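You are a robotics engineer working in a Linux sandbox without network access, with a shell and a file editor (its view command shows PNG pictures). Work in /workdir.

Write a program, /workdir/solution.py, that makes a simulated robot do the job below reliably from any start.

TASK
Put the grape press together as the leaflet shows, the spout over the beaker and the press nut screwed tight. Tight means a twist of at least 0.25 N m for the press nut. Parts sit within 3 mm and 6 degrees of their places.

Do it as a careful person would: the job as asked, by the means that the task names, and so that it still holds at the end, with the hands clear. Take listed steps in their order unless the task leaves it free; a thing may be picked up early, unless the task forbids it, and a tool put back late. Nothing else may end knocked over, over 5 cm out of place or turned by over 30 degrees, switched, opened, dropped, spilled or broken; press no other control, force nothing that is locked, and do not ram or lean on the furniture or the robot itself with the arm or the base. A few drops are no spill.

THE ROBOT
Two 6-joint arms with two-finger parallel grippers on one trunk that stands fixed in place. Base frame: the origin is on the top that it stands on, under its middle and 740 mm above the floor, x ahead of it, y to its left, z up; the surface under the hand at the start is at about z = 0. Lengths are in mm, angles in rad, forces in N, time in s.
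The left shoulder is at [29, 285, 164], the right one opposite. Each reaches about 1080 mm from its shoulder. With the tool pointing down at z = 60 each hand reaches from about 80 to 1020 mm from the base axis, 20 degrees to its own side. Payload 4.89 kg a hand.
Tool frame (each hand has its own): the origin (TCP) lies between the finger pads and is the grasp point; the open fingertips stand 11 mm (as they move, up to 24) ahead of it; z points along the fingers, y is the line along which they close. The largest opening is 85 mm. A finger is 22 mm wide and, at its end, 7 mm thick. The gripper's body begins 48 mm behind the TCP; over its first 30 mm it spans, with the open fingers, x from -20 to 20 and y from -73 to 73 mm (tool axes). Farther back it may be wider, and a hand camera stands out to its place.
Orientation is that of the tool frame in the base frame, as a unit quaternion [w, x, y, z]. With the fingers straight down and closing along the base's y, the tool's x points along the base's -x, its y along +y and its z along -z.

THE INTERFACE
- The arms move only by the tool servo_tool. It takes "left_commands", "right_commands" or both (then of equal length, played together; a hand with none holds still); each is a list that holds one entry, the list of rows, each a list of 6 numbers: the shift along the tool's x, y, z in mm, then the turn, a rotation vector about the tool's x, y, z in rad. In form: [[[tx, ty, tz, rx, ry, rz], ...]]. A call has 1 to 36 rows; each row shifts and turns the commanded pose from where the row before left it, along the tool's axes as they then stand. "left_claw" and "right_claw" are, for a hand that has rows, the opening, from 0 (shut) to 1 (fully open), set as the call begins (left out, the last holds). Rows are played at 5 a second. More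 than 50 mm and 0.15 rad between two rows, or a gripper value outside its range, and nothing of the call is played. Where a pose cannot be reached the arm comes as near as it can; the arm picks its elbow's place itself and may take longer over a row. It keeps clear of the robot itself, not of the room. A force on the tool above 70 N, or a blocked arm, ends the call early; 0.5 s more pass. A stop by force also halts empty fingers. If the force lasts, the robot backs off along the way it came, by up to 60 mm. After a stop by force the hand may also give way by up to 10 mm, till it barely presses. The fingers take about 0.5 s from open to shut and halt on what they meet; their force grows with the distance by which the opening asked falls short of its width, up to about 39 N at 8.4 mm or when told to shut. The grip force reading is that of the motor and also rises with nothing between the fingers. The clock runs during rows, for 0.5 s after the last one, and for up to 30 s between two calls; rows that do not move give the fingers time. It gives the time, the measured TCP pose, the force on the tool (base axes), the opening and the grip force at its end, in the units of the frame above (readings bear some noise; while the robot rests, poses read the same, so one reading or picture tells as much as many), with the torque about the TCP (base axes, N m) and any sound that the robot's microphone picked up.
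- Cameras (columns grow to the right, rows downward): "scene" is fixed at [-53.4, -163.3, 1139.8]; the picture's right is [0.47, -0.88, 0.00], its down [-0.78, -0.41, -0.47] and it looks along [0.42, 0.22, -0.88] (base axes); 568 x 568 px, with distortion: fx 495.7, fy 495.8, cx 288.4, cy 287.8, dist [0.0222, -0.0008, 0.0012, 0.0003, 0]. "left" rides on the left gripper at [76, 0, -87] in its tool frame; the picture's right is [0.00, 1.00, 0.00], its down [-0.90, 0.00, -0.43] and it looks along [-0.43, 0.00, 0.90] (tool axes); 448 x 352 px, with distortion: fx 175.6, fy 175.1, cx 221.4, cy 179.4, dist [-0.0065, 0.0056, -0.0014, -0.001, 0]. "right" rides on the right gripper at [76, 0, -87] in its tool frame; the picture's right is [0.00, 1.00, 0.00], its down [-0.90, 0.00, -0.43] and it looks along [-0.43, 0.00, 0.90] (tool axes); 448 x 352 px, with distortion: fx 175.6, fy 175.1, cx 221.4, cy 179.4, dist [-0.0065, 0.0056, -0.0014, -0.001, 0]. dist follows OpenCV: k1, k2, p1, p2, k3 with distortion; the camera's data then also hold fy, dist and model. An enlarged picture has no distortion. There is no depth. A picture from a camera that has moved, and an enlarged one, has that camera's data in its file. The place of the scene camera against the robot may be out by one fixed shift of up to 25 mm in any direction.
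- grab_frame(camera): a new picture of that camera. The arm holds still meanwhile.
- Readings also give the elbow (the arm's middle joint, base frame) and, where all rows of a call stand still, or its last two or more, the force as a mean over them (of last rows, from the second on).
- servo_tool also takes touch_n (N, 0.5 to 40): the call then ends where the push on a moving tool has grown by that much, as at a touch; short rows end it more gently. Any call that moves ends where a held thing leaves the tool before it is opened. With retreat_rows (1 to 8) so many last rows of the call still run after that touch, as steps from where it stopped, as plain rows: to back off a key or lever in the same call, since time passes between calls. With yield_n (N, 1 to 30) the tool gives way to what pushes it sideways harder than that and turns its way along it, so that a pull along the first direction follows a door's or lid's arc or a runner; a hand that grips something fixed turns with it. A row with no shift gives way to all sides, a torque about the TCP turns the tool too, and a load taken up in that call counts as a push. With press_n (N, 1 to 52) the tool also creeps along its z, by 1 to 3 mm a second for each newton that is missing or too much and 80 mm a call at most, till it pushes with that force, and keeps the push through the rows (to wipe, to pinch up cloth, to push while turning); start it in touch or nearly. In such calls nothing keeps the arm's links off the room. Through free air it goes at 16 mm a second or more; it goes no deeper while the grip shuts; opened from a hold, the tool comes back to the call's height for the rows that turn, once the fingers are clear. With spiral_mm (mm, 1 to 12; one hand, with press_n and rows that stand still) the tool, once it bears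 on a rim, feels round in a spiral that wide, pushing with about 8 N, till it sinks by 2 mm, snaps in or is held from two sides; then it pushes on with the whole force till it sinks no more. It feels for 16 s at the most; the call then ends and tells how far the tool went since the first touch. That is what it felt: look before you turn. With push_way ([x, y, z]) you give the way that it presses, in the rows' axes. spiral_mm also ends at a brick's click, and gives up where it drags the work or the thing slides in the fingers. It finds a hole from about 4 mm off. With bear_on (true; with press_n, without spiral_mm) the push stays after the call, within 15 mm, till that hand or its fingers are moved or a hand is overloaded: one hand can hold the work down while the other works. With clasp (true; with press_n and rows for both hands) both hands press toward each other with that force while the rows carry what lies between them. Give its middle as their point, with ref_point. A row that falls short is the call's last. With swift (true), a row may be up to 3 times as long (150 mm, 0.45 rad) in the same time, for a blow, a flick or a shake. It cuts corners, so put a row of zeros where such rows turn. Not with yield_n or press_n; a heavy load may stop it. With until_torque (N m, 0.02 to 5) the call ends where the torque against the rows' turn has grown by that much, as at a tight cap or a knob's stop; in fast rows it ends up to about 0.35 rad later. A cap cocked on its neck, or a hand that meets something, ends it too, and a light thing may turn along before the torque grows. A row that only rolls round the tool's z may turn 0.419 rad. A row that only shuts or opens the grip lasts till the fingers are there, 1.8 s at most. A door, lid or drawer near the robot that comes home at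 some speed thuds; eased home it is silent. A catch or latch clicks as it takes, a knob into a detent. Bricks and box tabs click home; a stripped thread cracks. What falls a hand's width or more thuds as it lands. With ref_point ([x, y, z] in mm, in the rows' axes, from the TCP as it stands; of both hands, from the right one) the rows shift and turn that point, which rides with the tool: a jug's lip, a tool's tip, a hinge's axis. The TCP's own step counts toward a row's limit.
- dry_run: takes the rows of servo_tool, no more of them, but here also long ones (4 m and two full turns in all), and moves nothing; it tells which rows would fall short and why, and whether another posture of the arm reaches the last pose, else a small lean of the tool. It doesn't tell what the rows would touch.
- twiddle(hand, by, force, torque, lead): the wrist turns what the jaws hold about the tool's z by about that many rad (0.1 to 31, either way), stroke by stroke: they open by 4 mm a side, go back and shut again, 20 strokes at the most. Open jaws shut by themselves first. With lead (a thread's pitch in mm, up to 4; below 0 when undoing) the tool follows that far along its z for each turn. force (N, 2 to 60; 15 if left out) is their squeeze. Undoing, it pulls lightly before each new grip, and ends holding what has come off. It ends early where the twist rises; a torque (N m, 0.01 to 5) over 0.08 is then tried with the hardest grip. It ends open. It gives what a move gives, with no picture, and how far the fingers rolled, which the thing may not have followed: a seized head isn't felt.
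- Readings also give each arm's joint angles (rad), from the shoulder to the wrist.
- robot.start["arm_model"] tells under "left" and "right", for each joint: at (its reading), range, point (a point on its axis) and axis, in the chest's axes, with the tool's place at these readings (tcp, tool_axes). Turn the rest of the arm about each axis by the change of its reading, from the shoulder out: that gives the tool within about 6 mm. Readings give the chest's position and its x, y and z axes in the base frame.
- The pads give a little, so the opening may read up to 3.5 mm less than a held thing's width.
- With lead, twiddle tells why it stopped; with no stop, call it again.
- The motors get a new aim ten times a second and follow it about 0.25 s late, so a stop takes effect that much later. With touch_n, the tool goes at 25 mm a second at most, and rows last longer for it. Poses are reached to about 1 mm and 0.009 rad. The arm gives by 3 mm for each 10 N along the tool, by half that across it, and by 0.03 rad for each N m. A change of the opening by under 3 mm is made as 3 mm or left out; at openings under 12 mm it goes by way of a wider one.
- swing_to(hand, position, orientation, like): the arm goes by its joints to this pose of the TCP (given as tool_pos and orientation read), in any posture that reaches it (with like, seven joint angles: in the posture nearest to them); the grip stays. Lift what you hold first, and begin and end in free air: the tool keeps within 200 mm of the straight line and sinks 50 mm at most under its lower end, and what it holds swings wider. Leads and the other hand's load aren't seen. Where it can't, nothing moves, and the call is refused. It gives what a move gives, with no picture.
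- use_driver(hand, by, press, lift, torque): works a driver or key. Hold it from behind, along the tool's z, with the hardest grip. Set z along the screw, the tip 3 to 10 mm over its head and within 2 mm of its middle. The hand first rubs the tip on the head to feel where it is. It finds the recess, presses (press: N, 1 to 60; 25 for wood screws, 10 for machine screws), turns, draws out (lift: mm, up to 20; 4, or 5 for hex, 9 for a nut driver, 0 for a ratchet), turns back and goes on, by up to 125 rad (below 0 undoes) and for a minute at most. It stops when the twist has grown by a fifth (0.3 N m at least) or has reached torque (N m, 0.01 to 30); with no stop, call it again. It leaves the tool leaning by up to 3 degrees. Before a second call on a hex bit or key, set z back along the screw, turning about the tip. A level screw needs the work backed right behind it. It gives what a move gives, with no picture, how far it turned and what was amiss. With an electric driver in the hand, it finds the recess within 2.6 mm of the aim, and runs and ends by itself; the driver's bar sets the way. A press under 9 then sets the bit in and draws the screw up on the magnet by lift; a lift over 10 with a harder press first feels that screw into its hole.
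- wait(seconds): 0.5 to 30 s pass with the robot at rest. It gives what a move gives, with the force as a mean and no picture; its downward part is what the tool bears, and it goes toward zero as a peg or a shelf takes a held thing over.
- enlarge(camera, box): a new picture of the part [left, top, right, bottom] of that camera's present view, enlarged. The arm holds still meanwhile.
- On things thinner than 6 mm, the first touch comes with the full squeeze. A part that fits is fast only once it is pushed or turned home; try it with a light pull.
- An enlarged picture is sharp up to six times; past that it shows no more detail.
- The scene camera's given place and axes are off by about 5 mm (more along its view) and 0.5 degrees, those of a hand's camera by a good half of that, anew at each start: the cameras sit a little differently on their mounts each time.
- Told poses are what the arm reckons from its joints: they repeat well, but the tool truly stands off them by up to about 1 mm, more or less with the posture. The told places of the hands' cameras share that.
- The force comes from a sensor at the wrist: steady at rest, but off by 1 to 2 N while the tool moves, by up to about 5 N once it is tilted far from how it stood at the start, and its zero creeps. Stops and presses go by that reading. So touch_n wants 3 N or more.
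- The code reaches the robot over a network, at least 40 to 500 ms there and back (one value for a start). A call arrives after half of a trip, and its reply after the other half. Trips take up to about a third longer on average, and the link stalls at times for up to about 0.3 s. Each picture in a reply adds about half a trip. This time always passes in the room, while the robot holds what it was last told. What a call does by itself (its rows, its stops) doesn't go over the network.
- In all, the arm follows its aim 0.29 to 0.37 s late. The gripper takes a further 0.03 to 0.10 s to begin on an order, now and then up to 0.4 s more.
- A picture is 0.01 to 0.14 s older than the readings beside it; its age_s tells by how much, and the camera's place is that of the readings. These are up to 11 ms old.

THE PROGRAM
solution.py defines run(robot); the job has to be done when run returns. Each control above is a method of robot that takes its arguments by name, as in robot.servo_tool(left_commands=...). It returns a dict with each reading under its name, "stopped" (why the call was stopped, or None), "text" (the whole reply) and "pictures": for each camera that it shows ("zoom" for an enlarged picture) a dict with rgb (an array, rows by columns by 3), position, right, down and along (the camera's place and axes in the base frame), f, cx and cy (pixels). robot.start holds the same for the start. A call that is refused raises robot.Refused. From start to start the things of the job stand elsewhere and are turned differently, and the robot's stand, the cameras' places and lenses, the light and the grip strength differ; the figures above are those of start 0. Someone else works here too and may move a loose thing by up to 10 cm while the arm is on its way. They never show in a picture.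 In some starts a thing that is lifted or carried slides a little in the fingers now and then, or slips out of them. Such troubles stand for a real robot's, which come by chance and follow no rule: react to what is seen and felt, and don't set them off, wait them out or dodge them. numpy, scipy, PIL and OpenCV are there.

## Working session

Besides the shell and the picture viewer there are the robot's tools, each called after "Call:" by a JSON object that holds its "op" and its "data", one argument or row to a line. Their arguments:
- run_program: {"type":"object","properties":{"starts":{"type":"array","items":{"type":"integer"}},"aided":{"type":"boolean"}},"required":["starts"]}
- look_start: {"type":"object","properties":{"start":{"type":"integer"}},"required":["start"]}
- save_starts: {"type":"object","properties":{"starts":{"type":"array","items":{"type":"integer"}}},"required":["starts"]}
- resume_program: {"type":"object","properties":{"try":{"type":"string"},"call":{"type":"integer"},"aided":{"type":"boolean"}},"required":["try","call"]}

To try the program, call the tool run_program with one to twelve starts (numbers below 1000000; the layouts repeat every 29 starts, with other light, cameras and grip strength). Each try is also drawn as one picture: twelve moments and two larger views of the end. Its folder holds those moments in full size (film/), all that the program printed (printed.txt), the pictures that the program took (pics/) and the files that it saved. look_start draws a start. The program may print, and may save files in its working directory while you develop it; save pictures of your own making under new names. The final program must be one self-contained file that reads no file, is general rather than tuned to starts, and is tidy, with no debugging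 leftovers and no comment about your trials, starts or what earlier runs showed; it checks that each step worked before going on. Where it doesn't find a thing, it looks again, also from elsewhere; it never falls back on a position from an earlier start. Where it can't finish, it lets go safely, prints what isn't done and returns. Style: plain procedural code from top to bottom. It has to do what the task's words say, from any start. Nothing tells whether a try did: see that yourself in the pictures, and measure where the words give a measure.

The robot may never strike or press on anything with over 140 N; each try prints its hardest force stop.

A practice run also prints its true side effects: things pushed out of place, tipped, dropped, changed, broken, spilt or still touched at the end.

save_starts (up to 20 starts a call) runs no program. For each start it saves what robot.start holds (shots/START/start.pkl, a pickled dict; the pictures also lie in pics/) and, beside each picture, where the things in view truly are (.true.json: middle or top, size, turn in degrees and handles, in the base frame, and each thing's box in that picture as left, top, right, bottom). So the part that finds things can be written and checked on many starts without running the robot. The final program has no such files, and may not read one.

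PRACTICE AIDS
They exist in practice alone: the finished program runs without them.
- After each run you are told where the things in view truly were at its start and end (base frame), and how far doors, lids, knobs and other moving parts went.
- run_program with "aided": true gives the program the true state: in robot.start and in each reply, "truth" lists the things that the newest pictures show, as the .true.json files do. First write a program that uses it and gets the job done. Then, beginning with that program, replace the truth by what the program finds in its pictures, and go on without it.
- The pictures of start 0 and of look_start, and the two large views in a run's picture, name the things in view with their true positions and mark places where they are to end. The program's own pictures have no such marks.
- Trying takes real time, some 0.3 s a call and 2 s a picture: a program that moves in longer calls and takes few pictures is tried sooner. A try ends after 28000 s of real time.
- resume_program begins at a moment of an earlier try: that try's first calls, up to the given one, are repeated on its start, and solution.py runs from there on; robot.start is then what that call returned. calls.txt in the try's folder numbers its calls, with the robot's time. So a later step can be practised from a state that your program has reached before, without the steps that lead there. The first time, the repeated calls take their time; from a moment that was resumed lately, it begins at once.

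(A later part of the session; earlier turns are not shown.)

```bash
cd /workdir && cat src/b_motion.py src/c_vision.py
```

```text
# ---------------------------------------------------------------- the arms

def tool_pose(hand):
    w, x, y, z = STATE["reply"][hand + "_orientation"]
    pose = shift(*STATE["reply"][hand + "_tool_pos"])
    pose[:3, :3] = Rotation.from_quat([x, y, z, w]).as_matrix()
    return pose


def opening_of(hand):
    return float(STATE["reply"][hand + "_gripper_width"])


def force_on(hand):
    return np.array(STATE["reply"][hand + "_wrist_force"], float)


def other_hand(hand):
    return "right" if hand == "left" else "left"


def side_of(hand):
    return 1.0 if hand == "left" else -1.0


def wrist_of(hand, place, pointing):
    """The middle of the wrist, the axis of its second joint, the end of the forearm and the arm's heading."""
    middle = place - WRIST_LENGTH * pointing
    offset = (middle - STATE["shoulder"][hand])[:2]
    heading = np.arctan2(offset[1], offset[0]) + side_of(hand) * np.arcsin(min(1.0, WRIST_OFFSET / length(offset)))
    across = np.array([-np.sin(heading), np.cos(heading), 0.0])
    axis = unit(np.cross(pointing, across))
    return middle, axis, middle - WRIST_STEP * axis + side_of(hand) * WRIST_OFFSET * across, heading


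def roll_of(hand, pose):
    """The angle of the last joint at this pose of the tool."""
    axis = wrist_of(hand, place_of(pose), pose[:3, 2])[1]
    return float(np.arctan2(-pose[:3, 0] @ np.cross(pose[:3, 2], axis), -pose[:3, 0] @ axis))


def tool_at(hand, place, pointing=(0.0, 0.0, -1.0), roll=0.0):
    pose, z = shift(*place), unit(pointing)
    axis = wrist_of(hand, place_of(pose), z)[1]
    x = -np.cos(roll) * axis - np.sin(roll) * np.cross(z, axis)
    pose[:3, :3] = np.stack([x, np.cross(z, x), z], 1)
    return pose


def strain(hand, pose):
    """0 where the arm is at ease; about 1 and more near its ends or folded up against itself."""
    _, _, forearm, heading = wrist_of(hand, place_of(pose), pose[:3, 2])
    span = forearm - STATE["shoulder"][hand]
    out = span[:2] @ [np.cos(heading), np.sin(heading)]
    return max(0.0, (230 - length(span)) / 60, (length(span) - 760) / 45, (110 - out) / 70,
               (abs(roll_of(hand, pose)) - 2.5) / 0.35)


def rows_through(hand, poses, step, swing=0.13):
    """Rows that lead from where the tool is through these poses, the last joint keeping within its range."""
    rows, here = [], tool_pose(hand)
    for there in poses:
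        (place, pointing, roll), (new_place, new_pointing, new_roll) = (
            (place_of(pose), pose[:3, 2], roll_of(hand, pose)) for pose in (here, there))
        count = max(1, int(np.ceil(max(length(new_place - place) / step, abs(new_roll - roll) / swing))))
        while True:
            path = [here] + [tool_at(hand, place + s * (new_place - place), pointing + s * (new_pointing - pointing),
                                     roll + s * (new_roll - roll)) for s in np.arange(1, count + 1) / count]
            steps = [inverse(before) @ after for before, after in zip(path, path[1:])]
            if max(length(turn_of(each)) for each in steps) <= 1.1 * swing or count > 200:
                break
            count += 1 + count // 8
        rows += [[float(value) for value in (*place_of(each), *turn_of(each))] for each in steps]
        here = there
    return rows


def play(hand, rows, opening=None, **options):
    """Plays rows; tells why they were stopped, or None."""
    if opening is not None:
        options[hand + "_claw"] = float(np.clip(opening / FULL_OPENING, 0, 1))
    for first in range(0, len(rows), 36):
        STATE["reply"] = STATE["robot"].servo_tool(**{hand + "_commands": [rows[first:first + 36]]}, **options)
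        if STATE["reply"]["stopped"]:
            break
    return STATE["reply"]["stopped"]


def go(hand, *poses, step=40.0, opening=None):
    """Moves through free air."""
    stopped = play(hand, rows_through(hand, poses, step) + [STILL], opening)
    if stopped or length(place_of(tool_pose(hand)) - place_of(poses[-1])) > 8:
        raise RuntimeError(f"the {hand} hand did not get there ({stopped or 'out of reach'})")


def settle(hand, pose):
    """Moves to a pose close by, and corrects what is left over."""
    for _ in range(3):
        miss = inverse(tool_pose(hand)) @ pose
        if length(place_of(miss)) < 0.6 and length(turn_of(miss)) < 0.006:
            break
        go(hand, pose, step=15.0)


def feel(hand, pose, step, force):
    """Moves slowly toward a pose; tells whether something was touched on the way."""
    return play(hand, rows_through(hand, [pose], step), touch_n=force) is not None


def set_opening(hand, opening):
    play(hand, [STILL], opening)


def in_reach(hand, poses):
    try:
        reply = STATE["robot"].dry_run(**{hand + "_commands": [rows_through(hand, poses, 400.0, 0.8)]})
    except STATE["robot"].Refused:
        return False
    return "short" not in reply["text"]


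# ---------------------------------------------------------------- keeping clear

def box_points(low, high):
    spans = [np.linspace(a, b, 2 + int((b - a) / 16)) for a, b in zip(low, high)]
    return np.stack(np.meshgrid(*spans), -1).reshape(-1, 3)


def gripper_points(opening):
    """Points that fill the gripper and its camera, in the tool frame."""
    half, tip = opening / 2, fingertip(opening)
    finger = np.vstack([box_points((-11, half, -20), (11, half + 13, tip - 6)),
                        box_points((-11, half, tip - 1), (11, half + 7, tip)),
                        box_points((-19, half, -45), (19, min(73, half + 33), -22))])
    return np.vstack([finger, finger * [1, -1, 1], box_points((-20, -68, -80), (20, 68, -48)),
                      box_points((-55, -17, -118), (-30, 17, -80)), box_points((62, -24, -115), (97, 24, -82)),
                      *[circle(40, z, 10)[0] for z in (-100, -130, -160)]])


def gap(points, columns):
    """The least distance between points and upright columns (x, y, radius, top)."""
    columns = np.array(columns, float).reshape(-1, 4)
    beside = np.linalg.norm(points[:, None, :2] - columns[:, :2], axis=2) - columns[:, 2]
    return float(np.maximum(beside, points[:, 2:] - columns[:, 3]).min(initial=200.0))


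def clearance(hand, pose, points, columns):
    middle, axis, forearm, _ = wrist_of(hand, place_of(pose), pose[:3, 2])
    wrist = np.array([middle, middle - WRIST_STEP * axis, forearm])
    return min(gap(moved(pose, points), columns), gap(wrist, columns) - 70)


def stand_columns(hand):
    columns = [(0, 0, 7, SPINDLE_TOP + 3), (0, 0, 61, PLATFORM_TOP), (-88, 17, 4, 94), (-88, -17, 4, 94),
               (0, 0, 115, BOARD_TOP), (-90, 0, 115, BOARD_TOP)]
    built = {"beaker": (RECESS_X, 0, 27, 63), "pan": (0, 0, 108, 99), "stave": (0, 0, 65, 183),
             "nut": (0, 0, 62, 250)}
    columns += [built[name] for name, _ in STATE["fitted"] if name in built]
    return [(*moved(STATE["stand"][hand], [x, y, 0])[:2], radius, top) for x, y, radius, top in set(columns)]


def loose_columns(without=None):
    """The parts that lie about and the rack, but for whatever stands at this point."""
    columns = list(STATE["loose"])
    if STATE["rack"] is not None:
        columns += [(*moved(STATE["rack"], [x, y, 0])[:2], 30, RACK_TOP) for x, y in RACK_PLACES]
        columns += [(*place_of(stave)[:2], 14, MAT_TOP + STAVE_SIZE[2]) for stave in STATE["staves"]]
    return [column for column in columns if without is None or length(np.array(column[:2]) - without[:2]) > 22]


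def route(hand, start, end, hang):
    """Poses that lead over the things on the table; hang is how far hand and load reach below the TCP."""
    begin, finish = place_of(start), place_of(end)
    shares = np.linspace(0, 1, 2 + int(length((finish - begin)[:2]) / 25))
    line = begin + np.outer(shares, finish - begin)
    columns = np.array(stand_columns(hand) + loose_columns() if hand in STATE["stand"] else [(0, 0, 2000, 280)])
    near = np.linalg.norm(line[:, None, :2] - columns[:, :2], axis=2) < columns[:, 2] + 125
    tops = np.maximum((near * columns[:, 3]).max(1), np.where(line[:, 0] > WORK_DEPTH, UNKNOWN_TOP, 80.0))
    heights = tops + hang + 20
    heights[0], heights[-1] = max(heights[0], begin[2]), max(heights[-1], finish[2])
    hull = []
    for index in range(len(line)):
        while len(hull) > 1 and heights[hull[-1]] <= np.interp(shares[hull[-1]], shares[[hull[-2], index]],
                                                               heights[[hull[-2], index]]) + 1:
            hull.pop()
        hull.append(index)
    rolls = roll_of(hand, start), roll_of(hand, end)
    return [tool_at(hand, (*line[i, :2], heights[i]), start[:3, 2] + shares[i] * (end[:3, 2] - start[:3, 2]),
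                    rolls[0] + shares[i] * (rolls[1] - rolls[0])) for i in hull] + [end]


def travel(hand, end, hang=30.0, opening=None):
    """Goes up, across and down, with a halt before and after the way across."""
    poses = route(hand, tool_pose(hand), end, hang)
    for leg in (poses[:1], poses[1:-1], poses[-1:]):
        if len(leg) > 1 or np.abs(leg[0] - tool_pose(hand))[:3].dot([300, 300, 300, 1]).max() > 4:
            go(hand, *leg, opening=opening)


def park(hand):
    place = (PARK[0], side_of(hand) * PARK[1], PARK[2])
    if length(place_of(tool_pose(hand)) - place) > 10:
        travel(hand, tool_at(hand, place), opening=FULL_OPENING)


# ---------------------------------------------------------------- pictures

def camera_pose(hand, tool):
    mount = STATE["mount"][hand]
    pose = tool @ shift(*(CAMERA_PLACE + mount[:3])) @ turn(*mount[3:])
    pose[:3, :3] = pose[:3, :3] @ CAMERA_AXES
    return pose


def project(view, points):
    seen = moved(inverse(camera_pose(view["hand"], view["tool"])), points)
    return view["centre"] + view["f"] * seen[..., :2] / np.maximum(seen[..., 2:], 1.0)


def sample(image, pixels):
    flat = pixels.reshape(-1, pixels.shape[-2], 2).astype(np.float32)
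    values = cv2.remap(image, flat, None, cv2.INTER_LINEAR, borderMode=cv2.BORDER_CONSTANT)
    return values.reshape(*pixels.shape[:-1], -1)


def make_view(hand, picture, tool, opening):
    """A picture with what is needed to match edges in it."""
    raw = picture["rgb"].astype(np.float32)
    smooth = cv2.GaussianBlur(raw, (0, 0), 1.0)
    across = cv2.Sobel(smooth, cv2.CV_32F, 1, 0) / 8
    down = cv2.Sobel(smooth, cv2.CV_32F, 0, 1) / 8
    xx, yy, xy = (across * across).sum(2), (down * down).sum(2), (across * down).sum(2)
    grain = max(0.5, float(np.sqrt(np.percentile(xx + yy, 35))))
    floor = (1.5 * grain + 0.012 * smooth.mean(2)) ** 2 * 2
    ways = np.dstack([xx - yy, 2 * xy]) / (xx + yy + floor)[..., None]
    return {"hand": hand, "tool": tool, "opening": opening, "image": smooth, "ways": ways, "grain": grain,
            "f": picture["f"], "centre": np.array([picture["cx"], picture["cy"]])}


# ---------------------------------------------------------------- shapes

def rectangle(x, y, height):
    """The sides of a level rectangle with these half lengths, as pairs of corners."""
    corners = [(x, y, height), (-x, y, height), (-x, -y, height), (x, -y, height)]
    return list(zip(corners, corners[1:] + corners[:1]))


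def stave_lines(foot):
    """The edges of a stave from this height up, as pairs of corners."""
    x, y, z = STAVE_SIZE * [0.5, 0.5, 1]
    lines = rectangle(x, y, z - CHAMFER) + rectangle(x - CHAMFER, y - CHAMFER, z) + rectangle(x, y, foot)
    return lines + [(corner, (*corner[:2], z - CHAMFER)) for corner, _ in rectangle(x, y, foot)]


def make_shape(name):
    """Edge points with their directions, and the solids that can hide them."""
    edges, boxes, walls, tubes, section = [], [], [], [], None
    if name in OUTLINES:
        outline = OUTLINES[name]
        edges = [circle(r, z, int(np.clip(1.6 * r, 24, 90))) for r, z in outline if r > 0]
        section = np.zeros((4 * 240, 4 * 90), np.uint8)
        cv2.fillPoly(section, [np.round(4 * np.array(outline)).astype(np.int32)], 1)
        section = cv2.erode(section, np.ones((3, 3), np.uint8))
        walls = [(ra, za, zb) for (ra, za), (rb, zb) in zip(outline, outline[1:]) if ra == rb and 8 < zb - za < 100]
    if name == "pan":
        edges = [(p[p[:, 0] < 73], t[p[:, 0] < 73]) for p, t in edges]
        edges += [segment((80, y, 23.5), (105, y, 23.5), 2.0) for y in (-12, -9, 9, 12)]
        ends = [segment((r, y, 19.5), (r + 2.5, y, 19.5)) for r in (44.4, 57.5) for y in (-8, 8)]
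        edges += [(moved(turn(z=angle), p), moved(turn(z=angle), t)) for angle in SOCKET_ANGLES for p, t in ends]
    if name == "nut":
        tubes = [(*segment((17 * way, 0, 15.6), (44 * way, 0, 15.6), 2.0), 5.0) for way in (-1, 1)]
    if name == "beaker":
        edges = [edges[0], edges[-1]]
        tubes = [(*circle(24.8, 44.7, 60), 1.7)]
    if name == "stand":
        edges += [segment(np.add(a, BOARD_MIDDLE), np.add(b, BOARD_MIDDLE), 6.0) for a, b in rectangle(135.25, 95, 0)]
        points, ways = circle(27.1, BOARD_TOP, 40)
        edges.append((points + [RECESS_X, 0, 0], ways))
    stave = [(np.array([0, 0, 50.0]), STAVE_SIZE / 2 - inset) for inset in ((0.2, 0.2, 1.7), (1.7, 1.7, 0.2))]
    bar_top = RACK_TOP - MAT_TOP
    if name == "stave":
        edges = [segment(a, b, 3.0 if a[2] != b[2] else 1.5 if a[1] == b[1] else 0.6) for a, b in stave_lines(CHAMFER)]
        boxes = stave
    if name in ("bars", "rack"):
        edges = [segment((-135, y, bar_top), (135, y, bar_top), 8.0) for y in (-39, -16, 16, 39)]
        boxes = [(np.array([0, y, 0]), np.array([140, 11.3, bar_top - 0.3])) for y in (-27.5, 27.5)]
    if name == "rack":
        for x, y in RACK_PLACES:
            edges += [segment(np.add(a, [x, y, 0]), np.add(b, [x, y, 0]), 4.0 if a[2] > 50 else 14.0)
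                      for a, b in stave_lines(bar_top) if a[2] < STAVE_SIZE[2]]
            boxes.append((stave[0][0] + [x, y, 0], stave[0][1]))
    return {"points": np.vstack([e[0] for e in edges]), "ways": np.vstack([e[1] for e in edges]),
            "boxes": boxes, "walls": walls, "tubes": tubes, "section": section}


SHAPES = {name: make_shape(name) for name in [*OUTLINES, "stave", "bars", "rack"]}


def inside(name, points):
    shape = SHAPES[name]
    found = np.zeros(points.shape[:-1], bool)
    if shape["section"] is not None:
        rows, columns = shape["section"].shape
        column = np.minimum(np.round(4 * np.hypot(points[..., 0], points[..., 1])), columns - 1).astype(int)
        row = np.clip(np.round(4 * points[..., 2]), -1, rows - 1).astype(int)
        found |= shape["section"][row, column] > 0
    for middle, half in shape["boxes"]:
        found |= (np.abs(points - middle) < half).all(-1)
    return found


def fingertip(opening):
    """How far the fingertips stand ahead of the TCP."""
    return float(np.interp(opening, [0, 26, 38, 51, 68, 85], [24, 24, 23, 21, 17, 11]))


def inside_gripper(points, opening):
    x, y, z = np.abs(points[..., 0]), np.abs(points[..., 1]) - opening / 2, points[..., 2] - fingertip(opening)
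    pads = (x < 12) & (y > -0.3) & (y < 14) & (z < 1) & (z > -45)
    links = (x < 20) & (y > np.minimum(3, z + 52)) & (y < 60) & (z < -33)
    return pads | links


def seen_edges(name, pose, view, others=()):
    """Those edge points of a thing that the camera can see, in the thing's frame."""
    shape = SHAPES[name]
    eye = moved(inverse(pose), place_of(camera_pose(view["hand"], view["tool"])))
    edges = [(shape["points"], shape["ways"])]
    for radius, low, high in shape["walls"]:
        if length(eye[:2]) > 1.3 * radius:
            for side in (-1, 1):
                angle = np.arctan2(eye[1], eye[0]) + side * np.arccos(radius / length(eye[:2]))
                x, y = radius * np.cos(angle), radius * np.sin(angle)
                edges.append(segment((x, y, low), (x, y, high), 2.5))
    for points, ways, radius in shape["tubes"]:
        aside = np.cross(eye - points, ways)
        edges += [(points + side * aside / np.linalg.norm(aside, axis=1, keepdims=True), ways) for side in (-radius, radius)]
    points, ways = np.vstack([e[0] for e in edges]), np.vstack([e[1] for e in edges])
    pixels = project(view, moved(pose, points))
    rows, columns = view["image"].shape[:2]
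    keep = (pixels > 3).all(1) & (pixels[:, 0] < columns - 4) & (pixels[:, 1] < rows - 4)
    points, ways = points[keep], ways[keep]
    sight = eye - points
    far = np.linalg.norm(sight, axis=1, keepdims=True)
    steps = np.minimum(np.r_[0.7:20:1.0, 20:170:2.5], far)
    rays = points[:, None] + steps[..., None] * (sight / far)[:, None]
    hidden = inside(name, rays).any(1)
    for other, where in others:
        hidden |= inside(other, moved(inverse(where) @ pose, rays[:, 2:])).any(1)
    near_hand = eye - np.minimum(np.r_[40:150:3.0], far)[..., None] * (sight / far)[:, None]
    hidden |= inside_gripper(moved(inverse(view["tool"]) @ pose, near_hand), view["opening"]).any(1)
    return points[~hidden], ways[~hidden]


def edge_pixels(view, pose, points, ways):
    """Where edge points fall in the picture, and the edges' normals there."""
    pixels = project(view, moved(pose, points))
    along = project(view, moved(pose, points + 0.2 * ways)) - pixels
    along /= np.maximum(np.linalg.norm(along, axis=1, keepdims=True), 1e-9)
    return pixels, np.stack([along[:, 1], -along[:, 0]], 1)


# ---------------------------------------------------------------- fitting

def nearest_edges(view, pixels, normals, reach):
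    """The offset of the likeliest picture edge along each normal, and whether there is one."""
    steps = np.arange(-reach - 1.0, reach + 1.01, 0.5)
    along = np.stack([-normals[:, 1], normals[:, 0]], 1)
    lines = pixels[:, None] + steps[:, None] * normals[:, None]
    rows, columns = view["image"].shape[:2]
    profile = sum(sample(view["image"], np.clip(lines + side * along[:, None], 0, [columns - 1, rows - 1]))
                  for side in (-2.0, 0.0, 2.0)) / 3
    slope = np.linalg.norm(profile[:, 2:] - profile[:, :-2], axis=2)
    steps = steps[2:-2]
    before, here, after = slope[:, :-2], slope[:, 1:-1], slope[:, 2:]
    peaks = (here >= before) & (here >= after) & (here > 1.8 * view["grain"])
    best = np.argmax(peaks * np.sqrt(here) * np.exp(-(steps / reach) ** 2), 1)
    pick = np.arange(len(best)), best
    bend = np.minimum(before[pick] - 2 * here[pick] + after[pick], -1e-6)
    return steps[best] + np.clip(0.25 * (before[pick] - after[pick]) / bend, -0.5, 0.5), peaks[pick]


def support(name, pose, view, others=()):
    """How well the thing's edges lie on edges of the picture: about 0 (not at all) to 1."""
    points, ways = seen_edges(name, pose, view, others)
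    if len(points) < 15:
        return 0.0
    pixels, normals = edge_pixels(view, pose, points, ways)
    offsets, found = nearest_edges(view, pixels, normals, 3)
    doubled = np.stack([normals[:, 0] ** 2 - normals[:, 1] ** 2, 2 * normals[:, 0] * normals[:, 1]], 1)
    agree = (sample(view["ways"], pixels[None])[0] * doubled).sum(1)
    return float(np.mean(found * np.exp(-(offsets / 2.0) ** 2) * np.clip(2 * agree, 0, 1)))


def refine(name, pose, views, loose, reaches=(8, 5, 3, 3), others=(), calibrate=False):
    """Draws a pose onto the pictures' edges. loose tells how far each of its six freedoms may go.

    With calibrate, the camera's place on its mount is solved for as well.
    """
    first, hand = pose, views[0]["hand"]
    pivot = GRIPS[name][0] if name == "stave" else (0, 0, 0)
    stiffness = 1 / np.r_[loose, [6, 6, 6, 0.01, 0.01, 0.01] if calibrate else [1e-6] * 6] ** 2
    for reach in reaches:
        matches = []
        for view in views:
            points, ways = seen_edges(name, pose, view, others)
            if len(points) >= 10:
                pixels, normals = edge_pixels(view, pose, points, ways)
                offsets, found = nearest_edges(view, pixels, normals, reach)
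                matches.append((view, points[found], normals[found], (pixels + offsets[:, None] * normals)[found]))
        for _ in range(4 if matches else 0):
            slopes, misses = [], []
            for view, points, normals, targets in matches:
                camera, world = camera_pose(hand, view["tool"]), moved(pose, points)
                seen = moved(inverse(camera), world)
                pull = np.c_[normals, -(normals * seen[:, :2]).sum(1) / seen[:, 2]] @ camera[:3, :3].T
                pull *= view["f"] / seen[:, 2:]
                axes = view["tool"][:3, :3]
                slopes.append(np.c_[pull, np.cross(world - moved(pose, pivot), pull),
                                    -pull @ axes, -np.cross(world - place_of(camera), pull) @ axes])
                misses.append(((project(view, world) - targets) * normals).sum(1))
            slopes, misses = np.vstack(slopes), np.concatenate(misses)
            weights = 0.3 / (1 + (misses / (0.3 * reach)) ** 2)
            drift = np.r_[moved(pose, pivot) - moved(first, pivot), turn_of(pose @ inverse(first)),
                          STATE["mount"][hand] * calibrate]
            step = -np.linalg.solve(slopes.T @ (slopes * weights[:, None]) + np.diag(stiffness),
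                                    slopes.T @ (weights * misses) + stiffness * drift)
            pose = shift(*step[:3]) @ turned_about(pose, moved(pose, pivot), step[3:6])
            if calibrate:
                STATE["mount"][hand] = STATE["mount"][hand] + step[6:]
    return pose


def slide_to_fit(name, guesses, view, reach, others=()):
    """Slides each guessed pose across the picture by up to reach; gives (score, pose), the best first."""
    eye = camera_pose(view["hand"], view["tool"])
    ways_map = cv2.GaussianBlur(view["ways"], (0, 0), 2.0)
    results = []
    for pose in guesses:
        points, ways = seen_edges(name, pose, view, others)
        if len(points) < 15:
            continue
        points, ways = points[::1 + len(points) // 200], ways[::1 + len(points) // 200]
        pixels, normals = edge_pixels(view, pose, points, ways)
        middle = moved(pose, points.mean(0))
        scale = view["f"] / max(moved(inverse(eye), middle)[2], 1.0)
        span = np.arange(-round(reach * scale / 3), round(reach * scale / 3) + 1) * 3.0
        slides = np.stack(np.meshgrid(span, span), -1).reshape(-1, 2)
        doubled = np.stack([normals[:, 0] ** 2 - normals[:, 1] ** 2, 2 * normals[:, 0] * normals[:, 1]], 1)
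        scores = (sample(ways_map, pixels + slides[:, None]) * doubled).sum(2).mean(1)
        best = int(np.argmax(scores))
        step, sight = eye[:3, :2] @ slides[best] / scale, middle - place_of(eye)
        if abs(sight[2]) > 0.5 * length(sight):
            step -= sight * step[2] / sight[2]
        results.append((float(scores[best]), shift(*step) @ pose))
    return sorted(results, key=lambda result: -result[0])


def best_fit(name, guesses, views, reach, loose, others=(), keep=5):
    """The pose that fits all views best, from many guesses, with its worst support in any view."""
    def rated(pose):
        supports = [support(name, pose, view, others) for view in views]
        return np.mean(supports), min(supports), pose

    fits = []
    for _, pose in slide_to_fit(name, guesses, views[0], reach, others)[:keep]:
        pose = refine(name, pose, views[:1], loose, (10, 6, 4), others)
        fits.append(rated(refine(name, pose, views, loose, (8, 5, 3, 3) if views[1:] else (3, 3), others)))
    if not fits:
        return guesses[0], 0.0
    # Rims and chamfers show as close pairs of lines, so the neighbours of the best fit are tried too.
    pose = max(fits, key=lambda fit: fit[0])[2]
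    for x, y in ((2, 0), (-2, 0), (0, 2), (0, -2)):
        if loose[0 if x else 1] >= 1:
            fits.append(rated(refine(name, shift(x, y) @ pose, views, loose, (4, 3, 3), others)))
    _, worst, pose = max(fits, key=lambda fit: fit[0])
    return pose, worst


# ---------------------------------------------------------------- finding by colour

def colour_features(view):
    """The picture in the terms of COLOURS; the camera's colour cast is kept from its first picture."""
    logs = np.log(view["image"] + 4)
    features = np.dstack([logs[..., 0] - logs[..., 1], logs[..., 2] - logs[..., 1], logs[..., 1]])
    if view["hand"] not in STATE["cast"]:
        blueness = features[..., 1] - features[..., 0]
        mat = features[blueness > np.percentile(blueness, 98) - 0.15]
        STATE["cast"][view["hand"]] = np.median(mat[:, :2], 0) - COLOURS["mat"][0][:2]
    features[..., :2] -= STATE["cast"][view["hand"]]
    ground = np.zeros(features.shape[:2], bool)
    for colour in ("mat", "table", "oak"):
        ground |= np.abs(features[..., :2] - COLOURS[colour][0][:2]).max(2) < 0.08
    features[..., 2] -= np.median(features[..., 2][ground] if ground.mean() > 0.05 else features[..., 2])
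    return features


def likeness(features, colour):
    middle, spread = COLOURS[colour]
    return np.exp(-0.5 * (((features - middle) / spread) ** 2).sum(-1)).astype(np.float32)


def plan_grid(view, cell=2.0):
    """The x and y of a square grid on the table under the camera."""
    x, y, z = place_of(camera_pose(view["hand"], view["tool"]))
    span = np.arange(-0.85 * z, 0.85 * z, cell)
    return np.stack(np.meshgrid(x + span, y + span, indexing="ij"), -1)


def plan_of(view, image, grid, height):
    """An image of the view laid out on the grid at this height, with the gripper blanked."""
    pixels = project(view, np.dstack([grid, np.full(grid.shape[:2], float(height))]))
    ahead = pixels[..., 1] < view["centre"][1] + 0.14 * view["f"]
    return sample(image, pixels)[..., 0] * ahead


def all_but(view, bodies):
    """A mask of the picture that is 0 over these convex bodies, each given by points."""
    mask = np.ones(view["image"].shape[:2], np.float32)
    for points in bodies:
        cv2.fillConvexPoly(mask, cv2.convexHull(np.clip(project(view, points), -9999, 9999).astype(np.int32)), 0.0)
    return mask


def spots(name, view, bodies=(), count=3):
    """The likeliest places of a thing in a picture from above, as (score, point), the best first."""
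    height, rings = LOOKS[name]
    features, grid = colour_features(view), plan_grid(view)
    score = plan_of(view, all_but(view, bodies), grid, height)
    for colour, inner, outer, level in rings:
        radii = 2.0 * np.hypot(*np.mgrid[-outer // 2:outer // 2 + 1, -outer // 2:outer // 2 + 1])
        ring = ((radii >= inner) & (radii <= outer)).astype(np.float32)
        plan = plan_of(view, likeness(features, colour.split()[-1]), grid, level)
        share = np.clip(cv2.filter2D(plan, -1, ring / ring.sum()), 0, 1)
        score *= (1 - share) ** 2 if colour.startswith("not") else share
    found = []
    for _ in range(count):
        best = np.unravel_index(np.argmax(score), score.shape)
        found.append((float(score[best]), np.r_[grid[best], height]))
        score[np.linalg.norm(grid - grid[best], axis=2) < 40] = 0
    return found


def rack_guesses(view, bodies):
    """Poses of the rack near the long strip of oak that a picture from above shows."""
    grid = plan_grid(view, 5.0)
    plan = plan_of(view, likeness(colour_features(view), "oak") * all_but(view, bodies), grid, 55.0)
    x, y = 5.0 * np.mgrid[-36:37, -36:37]
    best = []
    for angle in np.radians(np.arange(0, 180, 5)):
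        along, across = np.abs(x * np.cos(angle) + y * np.sin(angle)), np.abs(y * np.cos(angle) - x * np.sin(angle))
        strip = (along < 140) & (across < 42)
        border = (along < 165) & (across < 85) & ((along > 145) | (across > 60))
        score = cv2.filter2D(plan, -1, strip / strip.sum() - 2 * border / border.sum(), borderType=cv2.BORDER_CONSTANT)
        best.append((score.max(), angle, grid[np.unravel_index(np.argmax(score), score.shape)]))
    _, angle, place = max(best, key=lambda each: each[0])
    return [shift(*place, MAT_TOP) @ turn(z=angle + twist) for twist in np.radians(np.arange(-8, 9, 2))]
```

```bash
cd /workdir && cat src/d_look.py src/e_job.py src/z_dev.py
```

```text
# ---------------------------------------------------------------- looking

def take_picture(hand, box):
    reply = STATE["robot"].enlarge(camera=hand, box=[int(round(edge)) for edge in box])
    return make_view(hand, reply["pictures"]["zoom"], tool_pose(hand), opening_of(hand))


def look(hand, point, radius):
    """An enlarged picture of what lies within the radius of a point."""
    lens = STATE["lens"][hand]
    rows, columns = lens["rgb"].shape[:2]
    x, y, z = moved(inverse(camera_pose(hand, tool_pose(hand))), point)
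    high = np.clip(lens["f"] * radius * length((x, y, z)) / z ** 2, rows / 12, rows / 2)
    wide = high * columns / rows
    column = np.clip(lens["cx"] + lens["f"] * x / z, wide, columns - wide)
    row = np.clip(lens["cy"] + lens["f"] * y / z, high, rows - high)
    return take_picture(hand, (column - wide, row - high, column + wide, row + high))


def overview(hand, x, y):
    """A wide picture of the table from high above this place."""
    travel(hand, shift(x, y, 400.0) @ DOWN, opening=FULL_OPENING)
    middle = STATE["lens"][hand]["cx"]
    return take_picture(hand, (middle - 130, 0, middle + 130, 204))


def look_down_on(hand, point, radius, earlier=(), slant=0.0):
    """Looks at a point from about this slant, and from well aside of the earlier views."""
    here, choices = tool_pose(hand), []
    sights = [unit(place_of(camera_pose(view["hand"], view["tool"])) - point) for view in earlier]
    height = max(VIEW_HEIGHT, point[2] + 90)
    for dx, dy in np.mgrid[-200:201:40, -200:201:40].reshape(2, -1).T:
        for roll in {-1.6, -0.8, 0.0, 0.8, 1.6, round(roll_of(hand, here), 1)}:
            tool = tool_at(hand, (point[0] + dx, point[1] + dy, height), roll=roll)
            camera = camera_pose(hand, tool)
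            x, y, z = moved(inverse(camera), point)
            if abs(x) < 0.6 * z and -0.75 * z < y < 0.05 * z - 0.5 * radius:
                sight = unit(place_of(camera) - point)
                cost = abs(np.arccos(sight[2]) - slant) + 3 * strain(hand, tool) + abs(roll - roll_of(hand, here)) / 8
                cost += length(place_of(tool) - place_of(here)) / 1500
                choices.append((cost + sum(5 * max(0.0, 0.42 - length(sight - old)) for old in sights), tool))
    for _, tool in sorted(choices, key=lambda choice: choice[0])[:40:4]:
        if in_reach(hand, route(hand, here, tool, 30.0)):
            travel(hand, tool, opening=FULL_OPENING)
            return look(hand, point, radius)
    raise RuntimeError("no viewpoint is in reach")


def fitted_parts(hand):
    """The stand and what is on it already, as (name, pose)."""
    return [("stand", STATE["stand"][hand])] + [(name, STATE["stand"][hand] @ seat) for name, seat in STATE["fitted"]]


def press_bodies(hand, board=False):
    """The outlines of the press, of the beaker in its recess and maybe of the board, to be left out of a search."""
    names = [name for name, _ in STATE["fitted"]]
    bodies = [np.vstack([circle(85 if "pan" in names else 62, z, 12)[0] for z in (65, 100)] +
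                        [circle(70 if "stave" in names else 25, 205, 12)[0]])]
    if "beaker" in names:
        bodies.append(np.vstack([circle(38, z, 12)[0] for z in (15, 100)]) + [RECESS_X + 8, 0, 0])
    if board:
        bodies.append([(x, y, BOARD_TOP) for x in (-185, 105) for y in (-105, 105)])
    return [moved(STATE["stand"][hand], body) for body in bodies]


def find_stand():
    """Finds the stand roughly, from above."""
    for x, y in ((350, 50), (450, 150), (330, 200), (450, -50)):
        view = overview("left", x, y)
        for _, (sx, sy, _) in spots("stand", view, count=2):
            guesses = [shift(sx, sy) @ turn(z=angle) for angle in np.radians(np.arange(0, 360, 6))]
            pose, score = best_fit("stand", guesses, [view], 12, (10, 10, 3, 0.002, 0.002, 0.1), keep=3)
            if score > 0.6:
                return shift(z=-pose[2, 3]) @ pose
    raise RuntimeError("the press stand was not found")


def calibrate(hand, pose):
    """Looks at the stand from many sides, and solves for its pose and for the camera's place on the hand."""
    park(other_hand(hand))
    x, y, _ = place_of(pose)
    STATE["stand"][hand], wide, close = pose, [], []
    for dx, dy, roll in ((0, 110, 0.0), (0, 0, -2.1), (0, 0, 0.0), (0, 0, 2.1), (0, -110, 0.0)):
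        tool = tool_at(hand, (x + dx, y + dy * side_of(hand), 280.0), roll=roll)
        if in_reach(hand, [tool]):
            travel(hand, tool, opening=FULL_OPENING)
            wide.append(look(hand, moved(pose, (0, 0, 100)), 95))
            if dy == 0:
                close.append(look(hand, moved(pose, (0, 0, 212)), 20))
    if len(close) < 2:
        raise RuntimeError("the stand is out of reach")
    loose = (10, 10, 0.3, 0.001, 0.001, 0.1)
    pose = refine("stand", pose, wide, loose, (24, 16, 10, 6, 4, 3), calibrate=True)
    STATE["stand"][hand] = refine("stand", pose, wide + close, loose, calibrate=True)
    if np.mean([support("stand", STATE["stand"][hand], view) for view in wide]) < 0.6:
        raise RuntimeError("the stand could not be measured")


def note_loose_parts(hand, view):
    """Keeps the places of the parts that lie about in a view, as columns to stay clear of."""
    middle = place_of(camera_pose(hand, view["tool"]))[:2]
    STATE["loose"] = [column for column in STATE["loose"] if length(column[:2] - middle) > 230]
    names = [name for name, _ in STATE["fitted"]]
    for name in LOOKS:
        left = 0 if name == "stand" else (2 if name == "block" else 1) - names.count(name)
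        for score, point in spots(name, view, press_bodies(hand, board=True), left):
            if score > 0.06:
                STATE["loose"].append((*point[:2], min(SIZES[name][0], 85) + 3, MAT_TOP + SIZES[name][1] + 8))


def guesses_at(name, point):
    """Poses in which a part may lie at this point: upright, or propped on the edge of a mat."""
    height = SIZES[name][1]
    tilts = {"pan": (), "nut": (), "washer": (), "hoop": (0.2,), "plate": (0.3,), "strainer": (0.3,)}.get(name, (0.25, 0.5))
    turns = [turn(z=np.radians(a)) for a in {"pan": range(0, 360, 8), "nut": range(0, 180, 8)}.get(name, (0,))]
    turns += [turn(tilt * np.cos(a), tilt * np.sin(a)) for tilt in tilts for a in np.radians(np.arange(0, 360, 30))]
    feet = (MAT_TOP + 8, MAT_TOP) if name == "washer" else (MAT_TOP, 2.0)
    return [shift(*point[:2], foot + height / 2) @ each @ shift(z=-height / 2) for each in turns for foot in feet]


def measure(hand, name, point):
    """The pose of a part near this point from two close views, or None if it is not there."""
    radius, others = SIZES[name][0] + 22, fitted_parts(hand)
    loose = (10, 10, 5, 0.15, 0.15, 0.15)
    views = [look_down_on(hand, point, radius)]
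    pose, score = best_fit(name, guesses_at(name, point), views, 22, loose, others)
    if score < 0.3:
        return None
    point = moved(pose, (0, 0, SIZES[name][1] / 2))
    views.append(look_down_on(hand, point, radius, views))
    pose, score = best_fit(name, [pose] + guesses_at(name, point), views, 8, loose, others, keep=8)
    return (pose, views) if score > 0.4 else None


def find_part(name, hand):
    """Looks for a loose part, first on this hand's side of the table. Gives its pose and the hand that saw it."""
    for hand in (hand, other_hand(hand)):
        park(other_hand(hand))
        for x, y in ((370, 330), (520, 260), (370, 60), (400, 480)):
            view = overview(hand, x, side_of(hand) * y)
            note_loose_parts(hand, view)
            for score, point in spots(name, view, press_bodies(hand), 2):
                found = measure(hand, name, point) if score > 0.03 else None
                if found:
                    return hand, *found
    raise RuntimeError(f"the {name} was not found")


def find_rack(hand):
    """Finds the rack and the staves that stand in it."""
    park(other_hand(hand))
    loose = (15, 15, 0.5, 0.002, 0.002, 0.1)
    for x, y in ((470, 230), (560, 330), (400, 130)):
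        view = overview(hand, x, side_of(hand) * y)
        rack, score = best_fit("rack", rack_guesses(view, press_bodies(hand, board=True)), [view], 35, loose, keep=3)
        if score > 0.45:
            STATE["rack"] = rack
            STATE["staves"] = [rack @ shift(x, y) for x, y in RACK_PLACES]
            return
    raise RuntimeError("the rack of staves was not found")


# ---------------------------------------------------------------- gripping

def grip_on(name, angle, way, lean):
    """The tool's pose in the part's frame."""
    (x, y, z), width, reach, _, _ = GRIPS[name]
    return turn(z=angle) @ shift(x, way * y, z) @ turn(y=lean) @ DOWN @ shift(z=reach - fingertip(width))


def hang_of(name, grip):
    """How far a held part reaches below the TCP."""
    return max(30.0, grip[2, 3])


def plan_grip(hand, name, pose, seat):
    """The best grip that the hand can take the part with and bring it to its seat, and that seat as turned for it."""
    _, width, _, (coming, _), leans = GRIPS[name]
    points, around = gripper_points(width + coming), np.radians(np.arange(0, 360, 15))
    ends = np.radians([0, 180])
    takes = {"pan": SOCKET_ANGLES, "stave": ends, "nut": ends}.get(name, around)
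    lying = loose_columns(moved(pose, (0, 0, SIZES[name][1] / 2))) + stand_columns(hand)
    standing = loose_columns(place_of(pose)) + (stand_columns(hand) if name == "beaker" else [])

    def cost_of(tool, columns):
        room, body = clearance(hand, tool, points, columns), moved(tool, points)
        beyond = body[:, 0].max() - max(tool[0, 3] + 25, WORK_DEPTH + 50)
        return (max(0.0, 20 - room) / 8 + 20 * (room < 2) + 3 * strain(hand, tool) + max(0.0, beyond) / 40
                + max(0.0, MAT_TOP + 4 - body[:, 2].min()) / 3 + abs(roll_of(hand, tool)) / 10)

    choices = []
    for lean in leans:
        for way in ((1, -1) if GRIPS[name][0][1] else (1,)):
            puts = {"stave": ends, "hoop": SOCKET_ANGLES + np.radians(18), "pan": takes}.get(name, around)
            costs = [cost_of(seat @ grip_on(name, put, way, lean), standing) for put in puts]
            for index, take in enumerate(takes):
                grip = grip_on(name, take, way, lean)
                if strain(hand, pose @ grip) < 1.3 and not (name == "pan" and grip[0, 3] > 60):
                    best = index if name == "pan" else int(np.argmin(costs))
                    choices.append((cost_of(pose @ grip, lying) + costs[best] + 2 * abs(lean), grip,
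                                    seat @ turn(z=puts[best] - take)))
    for cost, grip, turned in sorted(choices, key=lambda choice: choice[0])[:12]:
        taken, hang = pose @ shift(z=-4) @ grip, hang_of(name, grip)
        way_in = route(hand, tool_pose(hand), pose @ shift(z=HOVER) @ grip, 30.0) + [taken]
        if cost < 20 and in_reach(hand, way_in + route(hand, taken, turned @ grip, hang)):
            return grip, turned
    return None


def in_hand(hand, name, grip):
    """Measures a part between the fingers, where it may have slid. Gives its pose in the tool frame, and the view."""
    tool = tool_pose(hand)
    held, (radius, height) = inverse(grip), SIZES[name]
    view = look(hand, moved(tool @ held, (0, 0, height / 2)), min(np.hypot(radius, height / 2), 85) + 12)
    guesses = [shift(*(-slide * tool[2, :3] + [x, 0, 0])) @ held for slide in (0, 3, 6) for x in (0, -2, 2)]
    loose = (2, 0.3, 2, 0.004, 0.1, 0.002) if name == "stave" else (2, 1, 2, 0.03, 0.1, 0.03)
    pose, score = best_fit(name, guesses, [{**view, "tool": np.eye(4)}], 0, loose)
    if score < 0.3:
        raise RuntimeError(f"the {name} is not seen in the fingers")
    return pose, view


def pick_up(hand, name, pose, views, grip):
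    """Takes a part and lifts it clear."""
    _, width, _, (coming, _), _ = GRIPS[name]
    travel(hand, pose @ shift(z=HOVER) @ grip, opening=width + coming)
    middle = (0, 0, SIZES[name][1] * (0.8 if name == "stave" else 0.5))
    view = look(hand, moved(pose, middle), min(SIZES[name][0], 85) + 20)
    loose = (3, 3, 0.7, 0.01, 0.01, 0.02) if views else (3, 3, 0.3, 0.01, 0.01, 0.01)
    pose, score = best_fit(name, [pose], [view], 4, loose, [("bars", STATE["rack"])])
    if score < 0.3:
        raise RuntimeError(f"the {name} is no longer where it was")
    settle(hand, pose @ shift(z=GRIPS[name][2] + 10) @ grip)
    if feel(hand, pose @ grip, 4.0, 5.0) and length(place_of(tool_pose(hand)) - place_of(pose @ grip)) > 4:
        raise RuntimeError(f"the fingers met something beside the {name}")
    set_opening(hand, 0.0)
    if not width - 5 < opening_of(hand) < width + 3:
        raise RuntimeError(f"the fingers missed the {name}")
    STATE["loose"] = [column for column in STATE["loose"] if column in loose_columns(place_of(pose))]
    go(hand, shift(*25 * pose[:3, 2]) @ tool_pose(hand), step=8.0)


# ---------------------------------------------------------------- putting in place

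def socket_seat(hand, seat, view, stave):
    """A stave's seat corrected by a new sight of the pan, which has some play on the stand."""
    index = [name for name, _ in STATE["fitted"]].index("pan")
    known = STATE["stand"][hand] @ STATE["fitted"][index][1]
    others = [part for part in fitted_parts(hand) if part[0] != "pan"] + [("stave", stave)]
    guesses = [known @ turn(z=angle) for angle in (0, -0.02, 0.02)]
    pan, score = best_fit("pan", guesses, [view], 0, (0.5, 0.5, 0.2, 0.001, 0.001, 0.02), others)
    return pan @ inverse(known) @ seat if score > 0.4 else seat


def lower(hand, name, seat, grip, entry):
    """Brings a held part down to its seat; entry is the height above that at which it meets its guide."""
    def height():
        return tool_pose(hand)[2, 3] - seated[2, 3]

    for _ in range(3):
        travel(hand, shift(z=entry + 12) @ seat @ grip, hang_of(name, grip))
        held, view = in_hand(hand, name, grip)
        seated = (socket_seat(hand, seat, view, view["tool"] @ held) if name == "stave" else seat) @ inverse(held)
        lowest = max(0.0, PALM_LIMIT - seated[2, 3]) if name == "plate" else 0.0
        settle(hand, shift(z=entry + 4) @ seated)
        goal = entry - 12 if entry > 20 else 0.0
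        feel(hand, shift(z=goal - 3) @ seated, 2.0, 5.0)
        if height() > goal + 2.5:
            play(hand, [STILL], press_n=8, spiral_mm=4, push_way=[float(way) for way in -tool_pose(hand)[2, :3]])
            seated = shift(z=-height()) @ tool_pose(hand)
        if goal + 2.5 > height() > lowest + 6:
            feel(hand, shift(z=lowest or 5) @ seated, 10.0, 10.0)
        if goal and not lowest and height() < 8:
            feel(hand, shift(z=-4) @ seated, 1.5, 4.0)
        if height() < lowest + 2.5:
            return
        go(hand, shift(z=entry + 12 - height()) @ tool_pose(hand), step=10.0)
    raise RuntimeError(f"the {name} would not go on")


def let_go(hand, name):
    set_opening(hand, GRIPS[name][1] + GRIPS[name][3][1])
    tool = tool_pose(hand)
    go(hand, shift(z=30) @ tool, step=8.0)
    go(hand, shift(z=max(VIEW_HEIGHT - tool[2, 3], 40)) @ tool)


def check_seat(hand, name, seat):
    """Measures a fitted part from two sides; gives its pose in the stand's frame."""
    point, radius = moved(seat, (0, 0, SIZES[name][1] * 0.7)), min(SIZES[name][0], 95) + 15
    views = [look_down_on(hand, point, radius, slant=0.3)]
    if name != "stave":
        views.append(look_down_on(hand, point, radius, views, slant=0.3))
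    pose, score = best_fit(name, [seat], views, 3, (2, 2, 3, 0.03, 0.03, 0.03), fitted_parts(hand))
    return inverse(STATE["stand"][hand]) @ pose


def fit_part(name, hand, seat, entry):
    """Finds a part, takes it and puts it on its seat, which is given in the stand's frame."""
    if name == "stave":
        pose, views = STATE["staves"][0], []
    else:
        hand, pose, views = find_part(name, hand)
    for hand in (hand, other_hand(hand)):
        park(other_hand(hand))
        plan = plan_grip(hand, name, pose, STATE["stand"][hand] @ seat)
        if plan:
            break
    else:
        raise RuntimeError(f"neither hand can take the {name}")
    grip, seat = plan
    pick_up(hand, name, pose, views, grip)
    if name == "stave":
        STATE["staves"].pop(0)
    lower(hand, name, seat, grip, entry)
    let_go(hand, name)
    STATE["fitted"].append((name, check_seat(hand, name, seat)))


def on_spindle(height):
    return shift(z=height), SPINDLE_TOP - height


def do_step(name, number):
    if name == "stand":
        pose = find_stand()
        calibrate("left", pose)
        calibrate("right", STATE["stand"]["left"])
        find_rack("right")
    elif name == "beaker":
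        fit_part(name, "left", shift(RECESS_X, 0, RECESS_FLOOR), 5.0)
    elif name == "pan":
        fit_part(name, "left", shift(z=PLATFORM_TOP) @ turn(z=np.pi), SPINDLE_TOP - PLATFORM_TOP)
    elif name == "stave":
        pan = dict(STATE["fitted"])["pan"]
        socket = turn(z=heading_of(pan) + SOCKET_ANGLES[number]) @ shift(SOCKET_RADIUS, 0, SOCKET_FLOOR)
        fit_part(name, "right", shift(*pan[:2, 3]) @ socket @ turn(z=np.pi / 2), 16.0)
    elif name == "hoop":
        fit_part(name, "left", shift(z=163.5), 15.0)
    else:
        height = {"strainer": 82, "plate": 99, "block": 154 + 22 * number, "washer": 198, "nut": 220}[name]
        fit_part(name, "left" if name in ("washer", "nut") else "right", *on_spindle(height))


STEPS = [("stand", 0), ("beaker", 0), ("pan", 0), ("strainer", 0), *[("stave", k) for k in range(10)], ("hoop", 0),
         ("plate", 0), ("block", 0), ("block", 1), ("washer", 0), ("nut", 0)]


def begin(robot):
    start = robot.start
    STATE.update(robot=robot, reply=start, mount={hand: np.zeros(6) for hand in HANDS}, cast={}, stand={},
                 fitted=[], loose=[], rack=None, staves=[], lens=start["pictures"],
                 shoulder={hand: np.add(start["arm_model"][hand]["point"][0], start["chest position"]) for hand in HANDS})
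    for hand in HANDS:
        go(hand, shift(z=max(0.0, 400 - tool_pose(hand)[2, 3])) @ tool_pose(hand))
    park("right")


def try_step(name, number):
    for attempt in range(3):
        try:
            return do_step(name, number)
        except RuntimeError as trouble:
            print(f"{name}: {trouble}")
            if "left the tool" not in str(trouble):
                raise
    raise RuntimeError("too many tries")


def run(robot):
    begin(robot)
    for name, number in STEPS:
        try_step(name, number)


# ================================================================ DEV ONLY
import pickle, time, traceback, glob, os
np.set_printoptions(precision=1, suppress=True, linewidth=200)
DEV = {"views": [], "fits": [], "calls": 0, "out": None}
def log(*a):
    print(f"[{DEV['calls']} t{STATE['reply']['time_s']:.0f}]", *a, file=DEV["out"], flush=True)
def fmt(p): return f"{place_of(p)} rv{np.degrees(turn_of(p))}"
class Spy:
    def __init__(self, robot): self.r = robot; self.start = robot.start; self.Refused = robot.Refused
    def __getattr__(self, name):
        def f(**k):
            DEV["calls"] += 1
            return getattr(self.r, name)(**k)
        return f
_make_view = make_view
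def make_view(hand, picture, tool, opening):
    v = _make_view(hand, picture, tool, opening); v["id"] = len(DEV["views"])
    DEV["views"].append(dict(hand=hand, jpg=cv2.imencode(".png", picture["rgb"])[1], f=picture["f"], cx=picture["cx"], cy=picture["cy"], tool=tool, opening=opening))
    return v
_best_fit = best_fit
def best_fit(name, guesses, views, reach, loose, others=(), **k):
    pose, score = _best_fit(name, guesses, views, reach, loose, others, **k)
    inh = bool((views[0]["tool"] == np.eye(4)).all())
    DEV["fits"].append(dict(name=name, views=[v["id"] for v in views], pose=pose, score=score, others=list(others), inhand=inh, guess=guesses[0], mount=dict(STATE["mount"])))
    d = inverse(guesses[0]) @ pose
    log(f"fit#{len(DEV['fits'])-1} {name}{' inhand' if inh else ''} v{[v['id'] for v in views]} s{score:.2f} {place_of(pose)} tilt{np.degrees(tilt_of(pose)):.1f} d{fmt(d)}")
    return pose, score
_play = play
def play(hand, rows, opening=None, **o):
    s = _play(hand, rows, opening, **o); r = STATE["reply"]
    short = [k + ':' + str(v)[:90] for k, v in r.items() if "reach" in k or "sound" in k or "heard" in k or "micro" in k]
    if s or o or short or (opening is not None and len(rows) == 1):
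        log(f"play {hand} n{len(rows)} op{opening} {o} -> {place_of(tool_pose(hand))} F{force_on(hand)} M{r[hand+'_moment']} w{opening_of(hand)} g{r[hand+'_gripper_force']}", (s or "")[:110], short or "")
    return s
_settle = settle
def settle(hand, pose):
    c = DEV["calls"]; _settle(hand, pose); log(f"settle n{DEV['calls']-c} {place_of(tool_pose(hand)) - place_of(pose)} {1000*turn_of(tool_pose(hand) @ inverse(pose))}")
_plan_grip = plan_grip
def plan_grip(hand, name, pose, seat):
    c = DEV["calls"]; p = _plan_grip(hand, name, pose, seat)
    if p: log(f"plan {hand} {name} dry{DEV['calls']-c} at{place_of(pose @ p[0])} z{(pose @ p[0])[:3,2]} roll{roll_of(hand, pose @ p[0]):.1f} strain{strain(hand, pose @ p[0]):.1f} put z{(p[1] @ p[0])[:3,2]} roll{roll_of(hand, p[1] @ p[0]):.1f}")
    else: log(f"plan {hand} {name} NONE dry{DEV['calls']-c}")
    return p
_do_step = do_step
def do_step(name, number):
    pickle.dump({k: v for k, v in STATE.items() if k not in ("robot", "reply")}, open(f"state_{STEPS.index((name, number))}.pkl", "wb"))
    log(f"=== STEP {STEPS.index((name, number))} {name} {number}")
    r = _do_step(name, number)
    if name == "stand":
        for h in HANDS: log(h, fmt(STATE["stand"][h]), STATE["mount"][h] * [1, 1, 1, 1000, 1000, 1000])
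    return r
_run = run
def run(robot):
    global begin, STEPS
    DEV["out"] = open("log.txt", "w"); t = time.time(); robot = Spy(robot)
    try:
        if RESUME:
            STATE.update(pickle.loads(RESUME[1])); STATE.update(robot=robot, reply=robot.start)
            for name, number in STEPS[RESUME[0]:LAST]: try_step(name, number)
        else:
            STEPS = STEPS[:LAST]; _run(robot)
    except Exception:
        log(traceback.format_exc()[-700:]); print("EXC", traceback.format_exc()[-200:])
    log("end; real", round(time.time() - t), "s")
    pickle.dump({k: DEV[k] for k in ("views", "fits")}, open("dev.pkl", "wb"))
```

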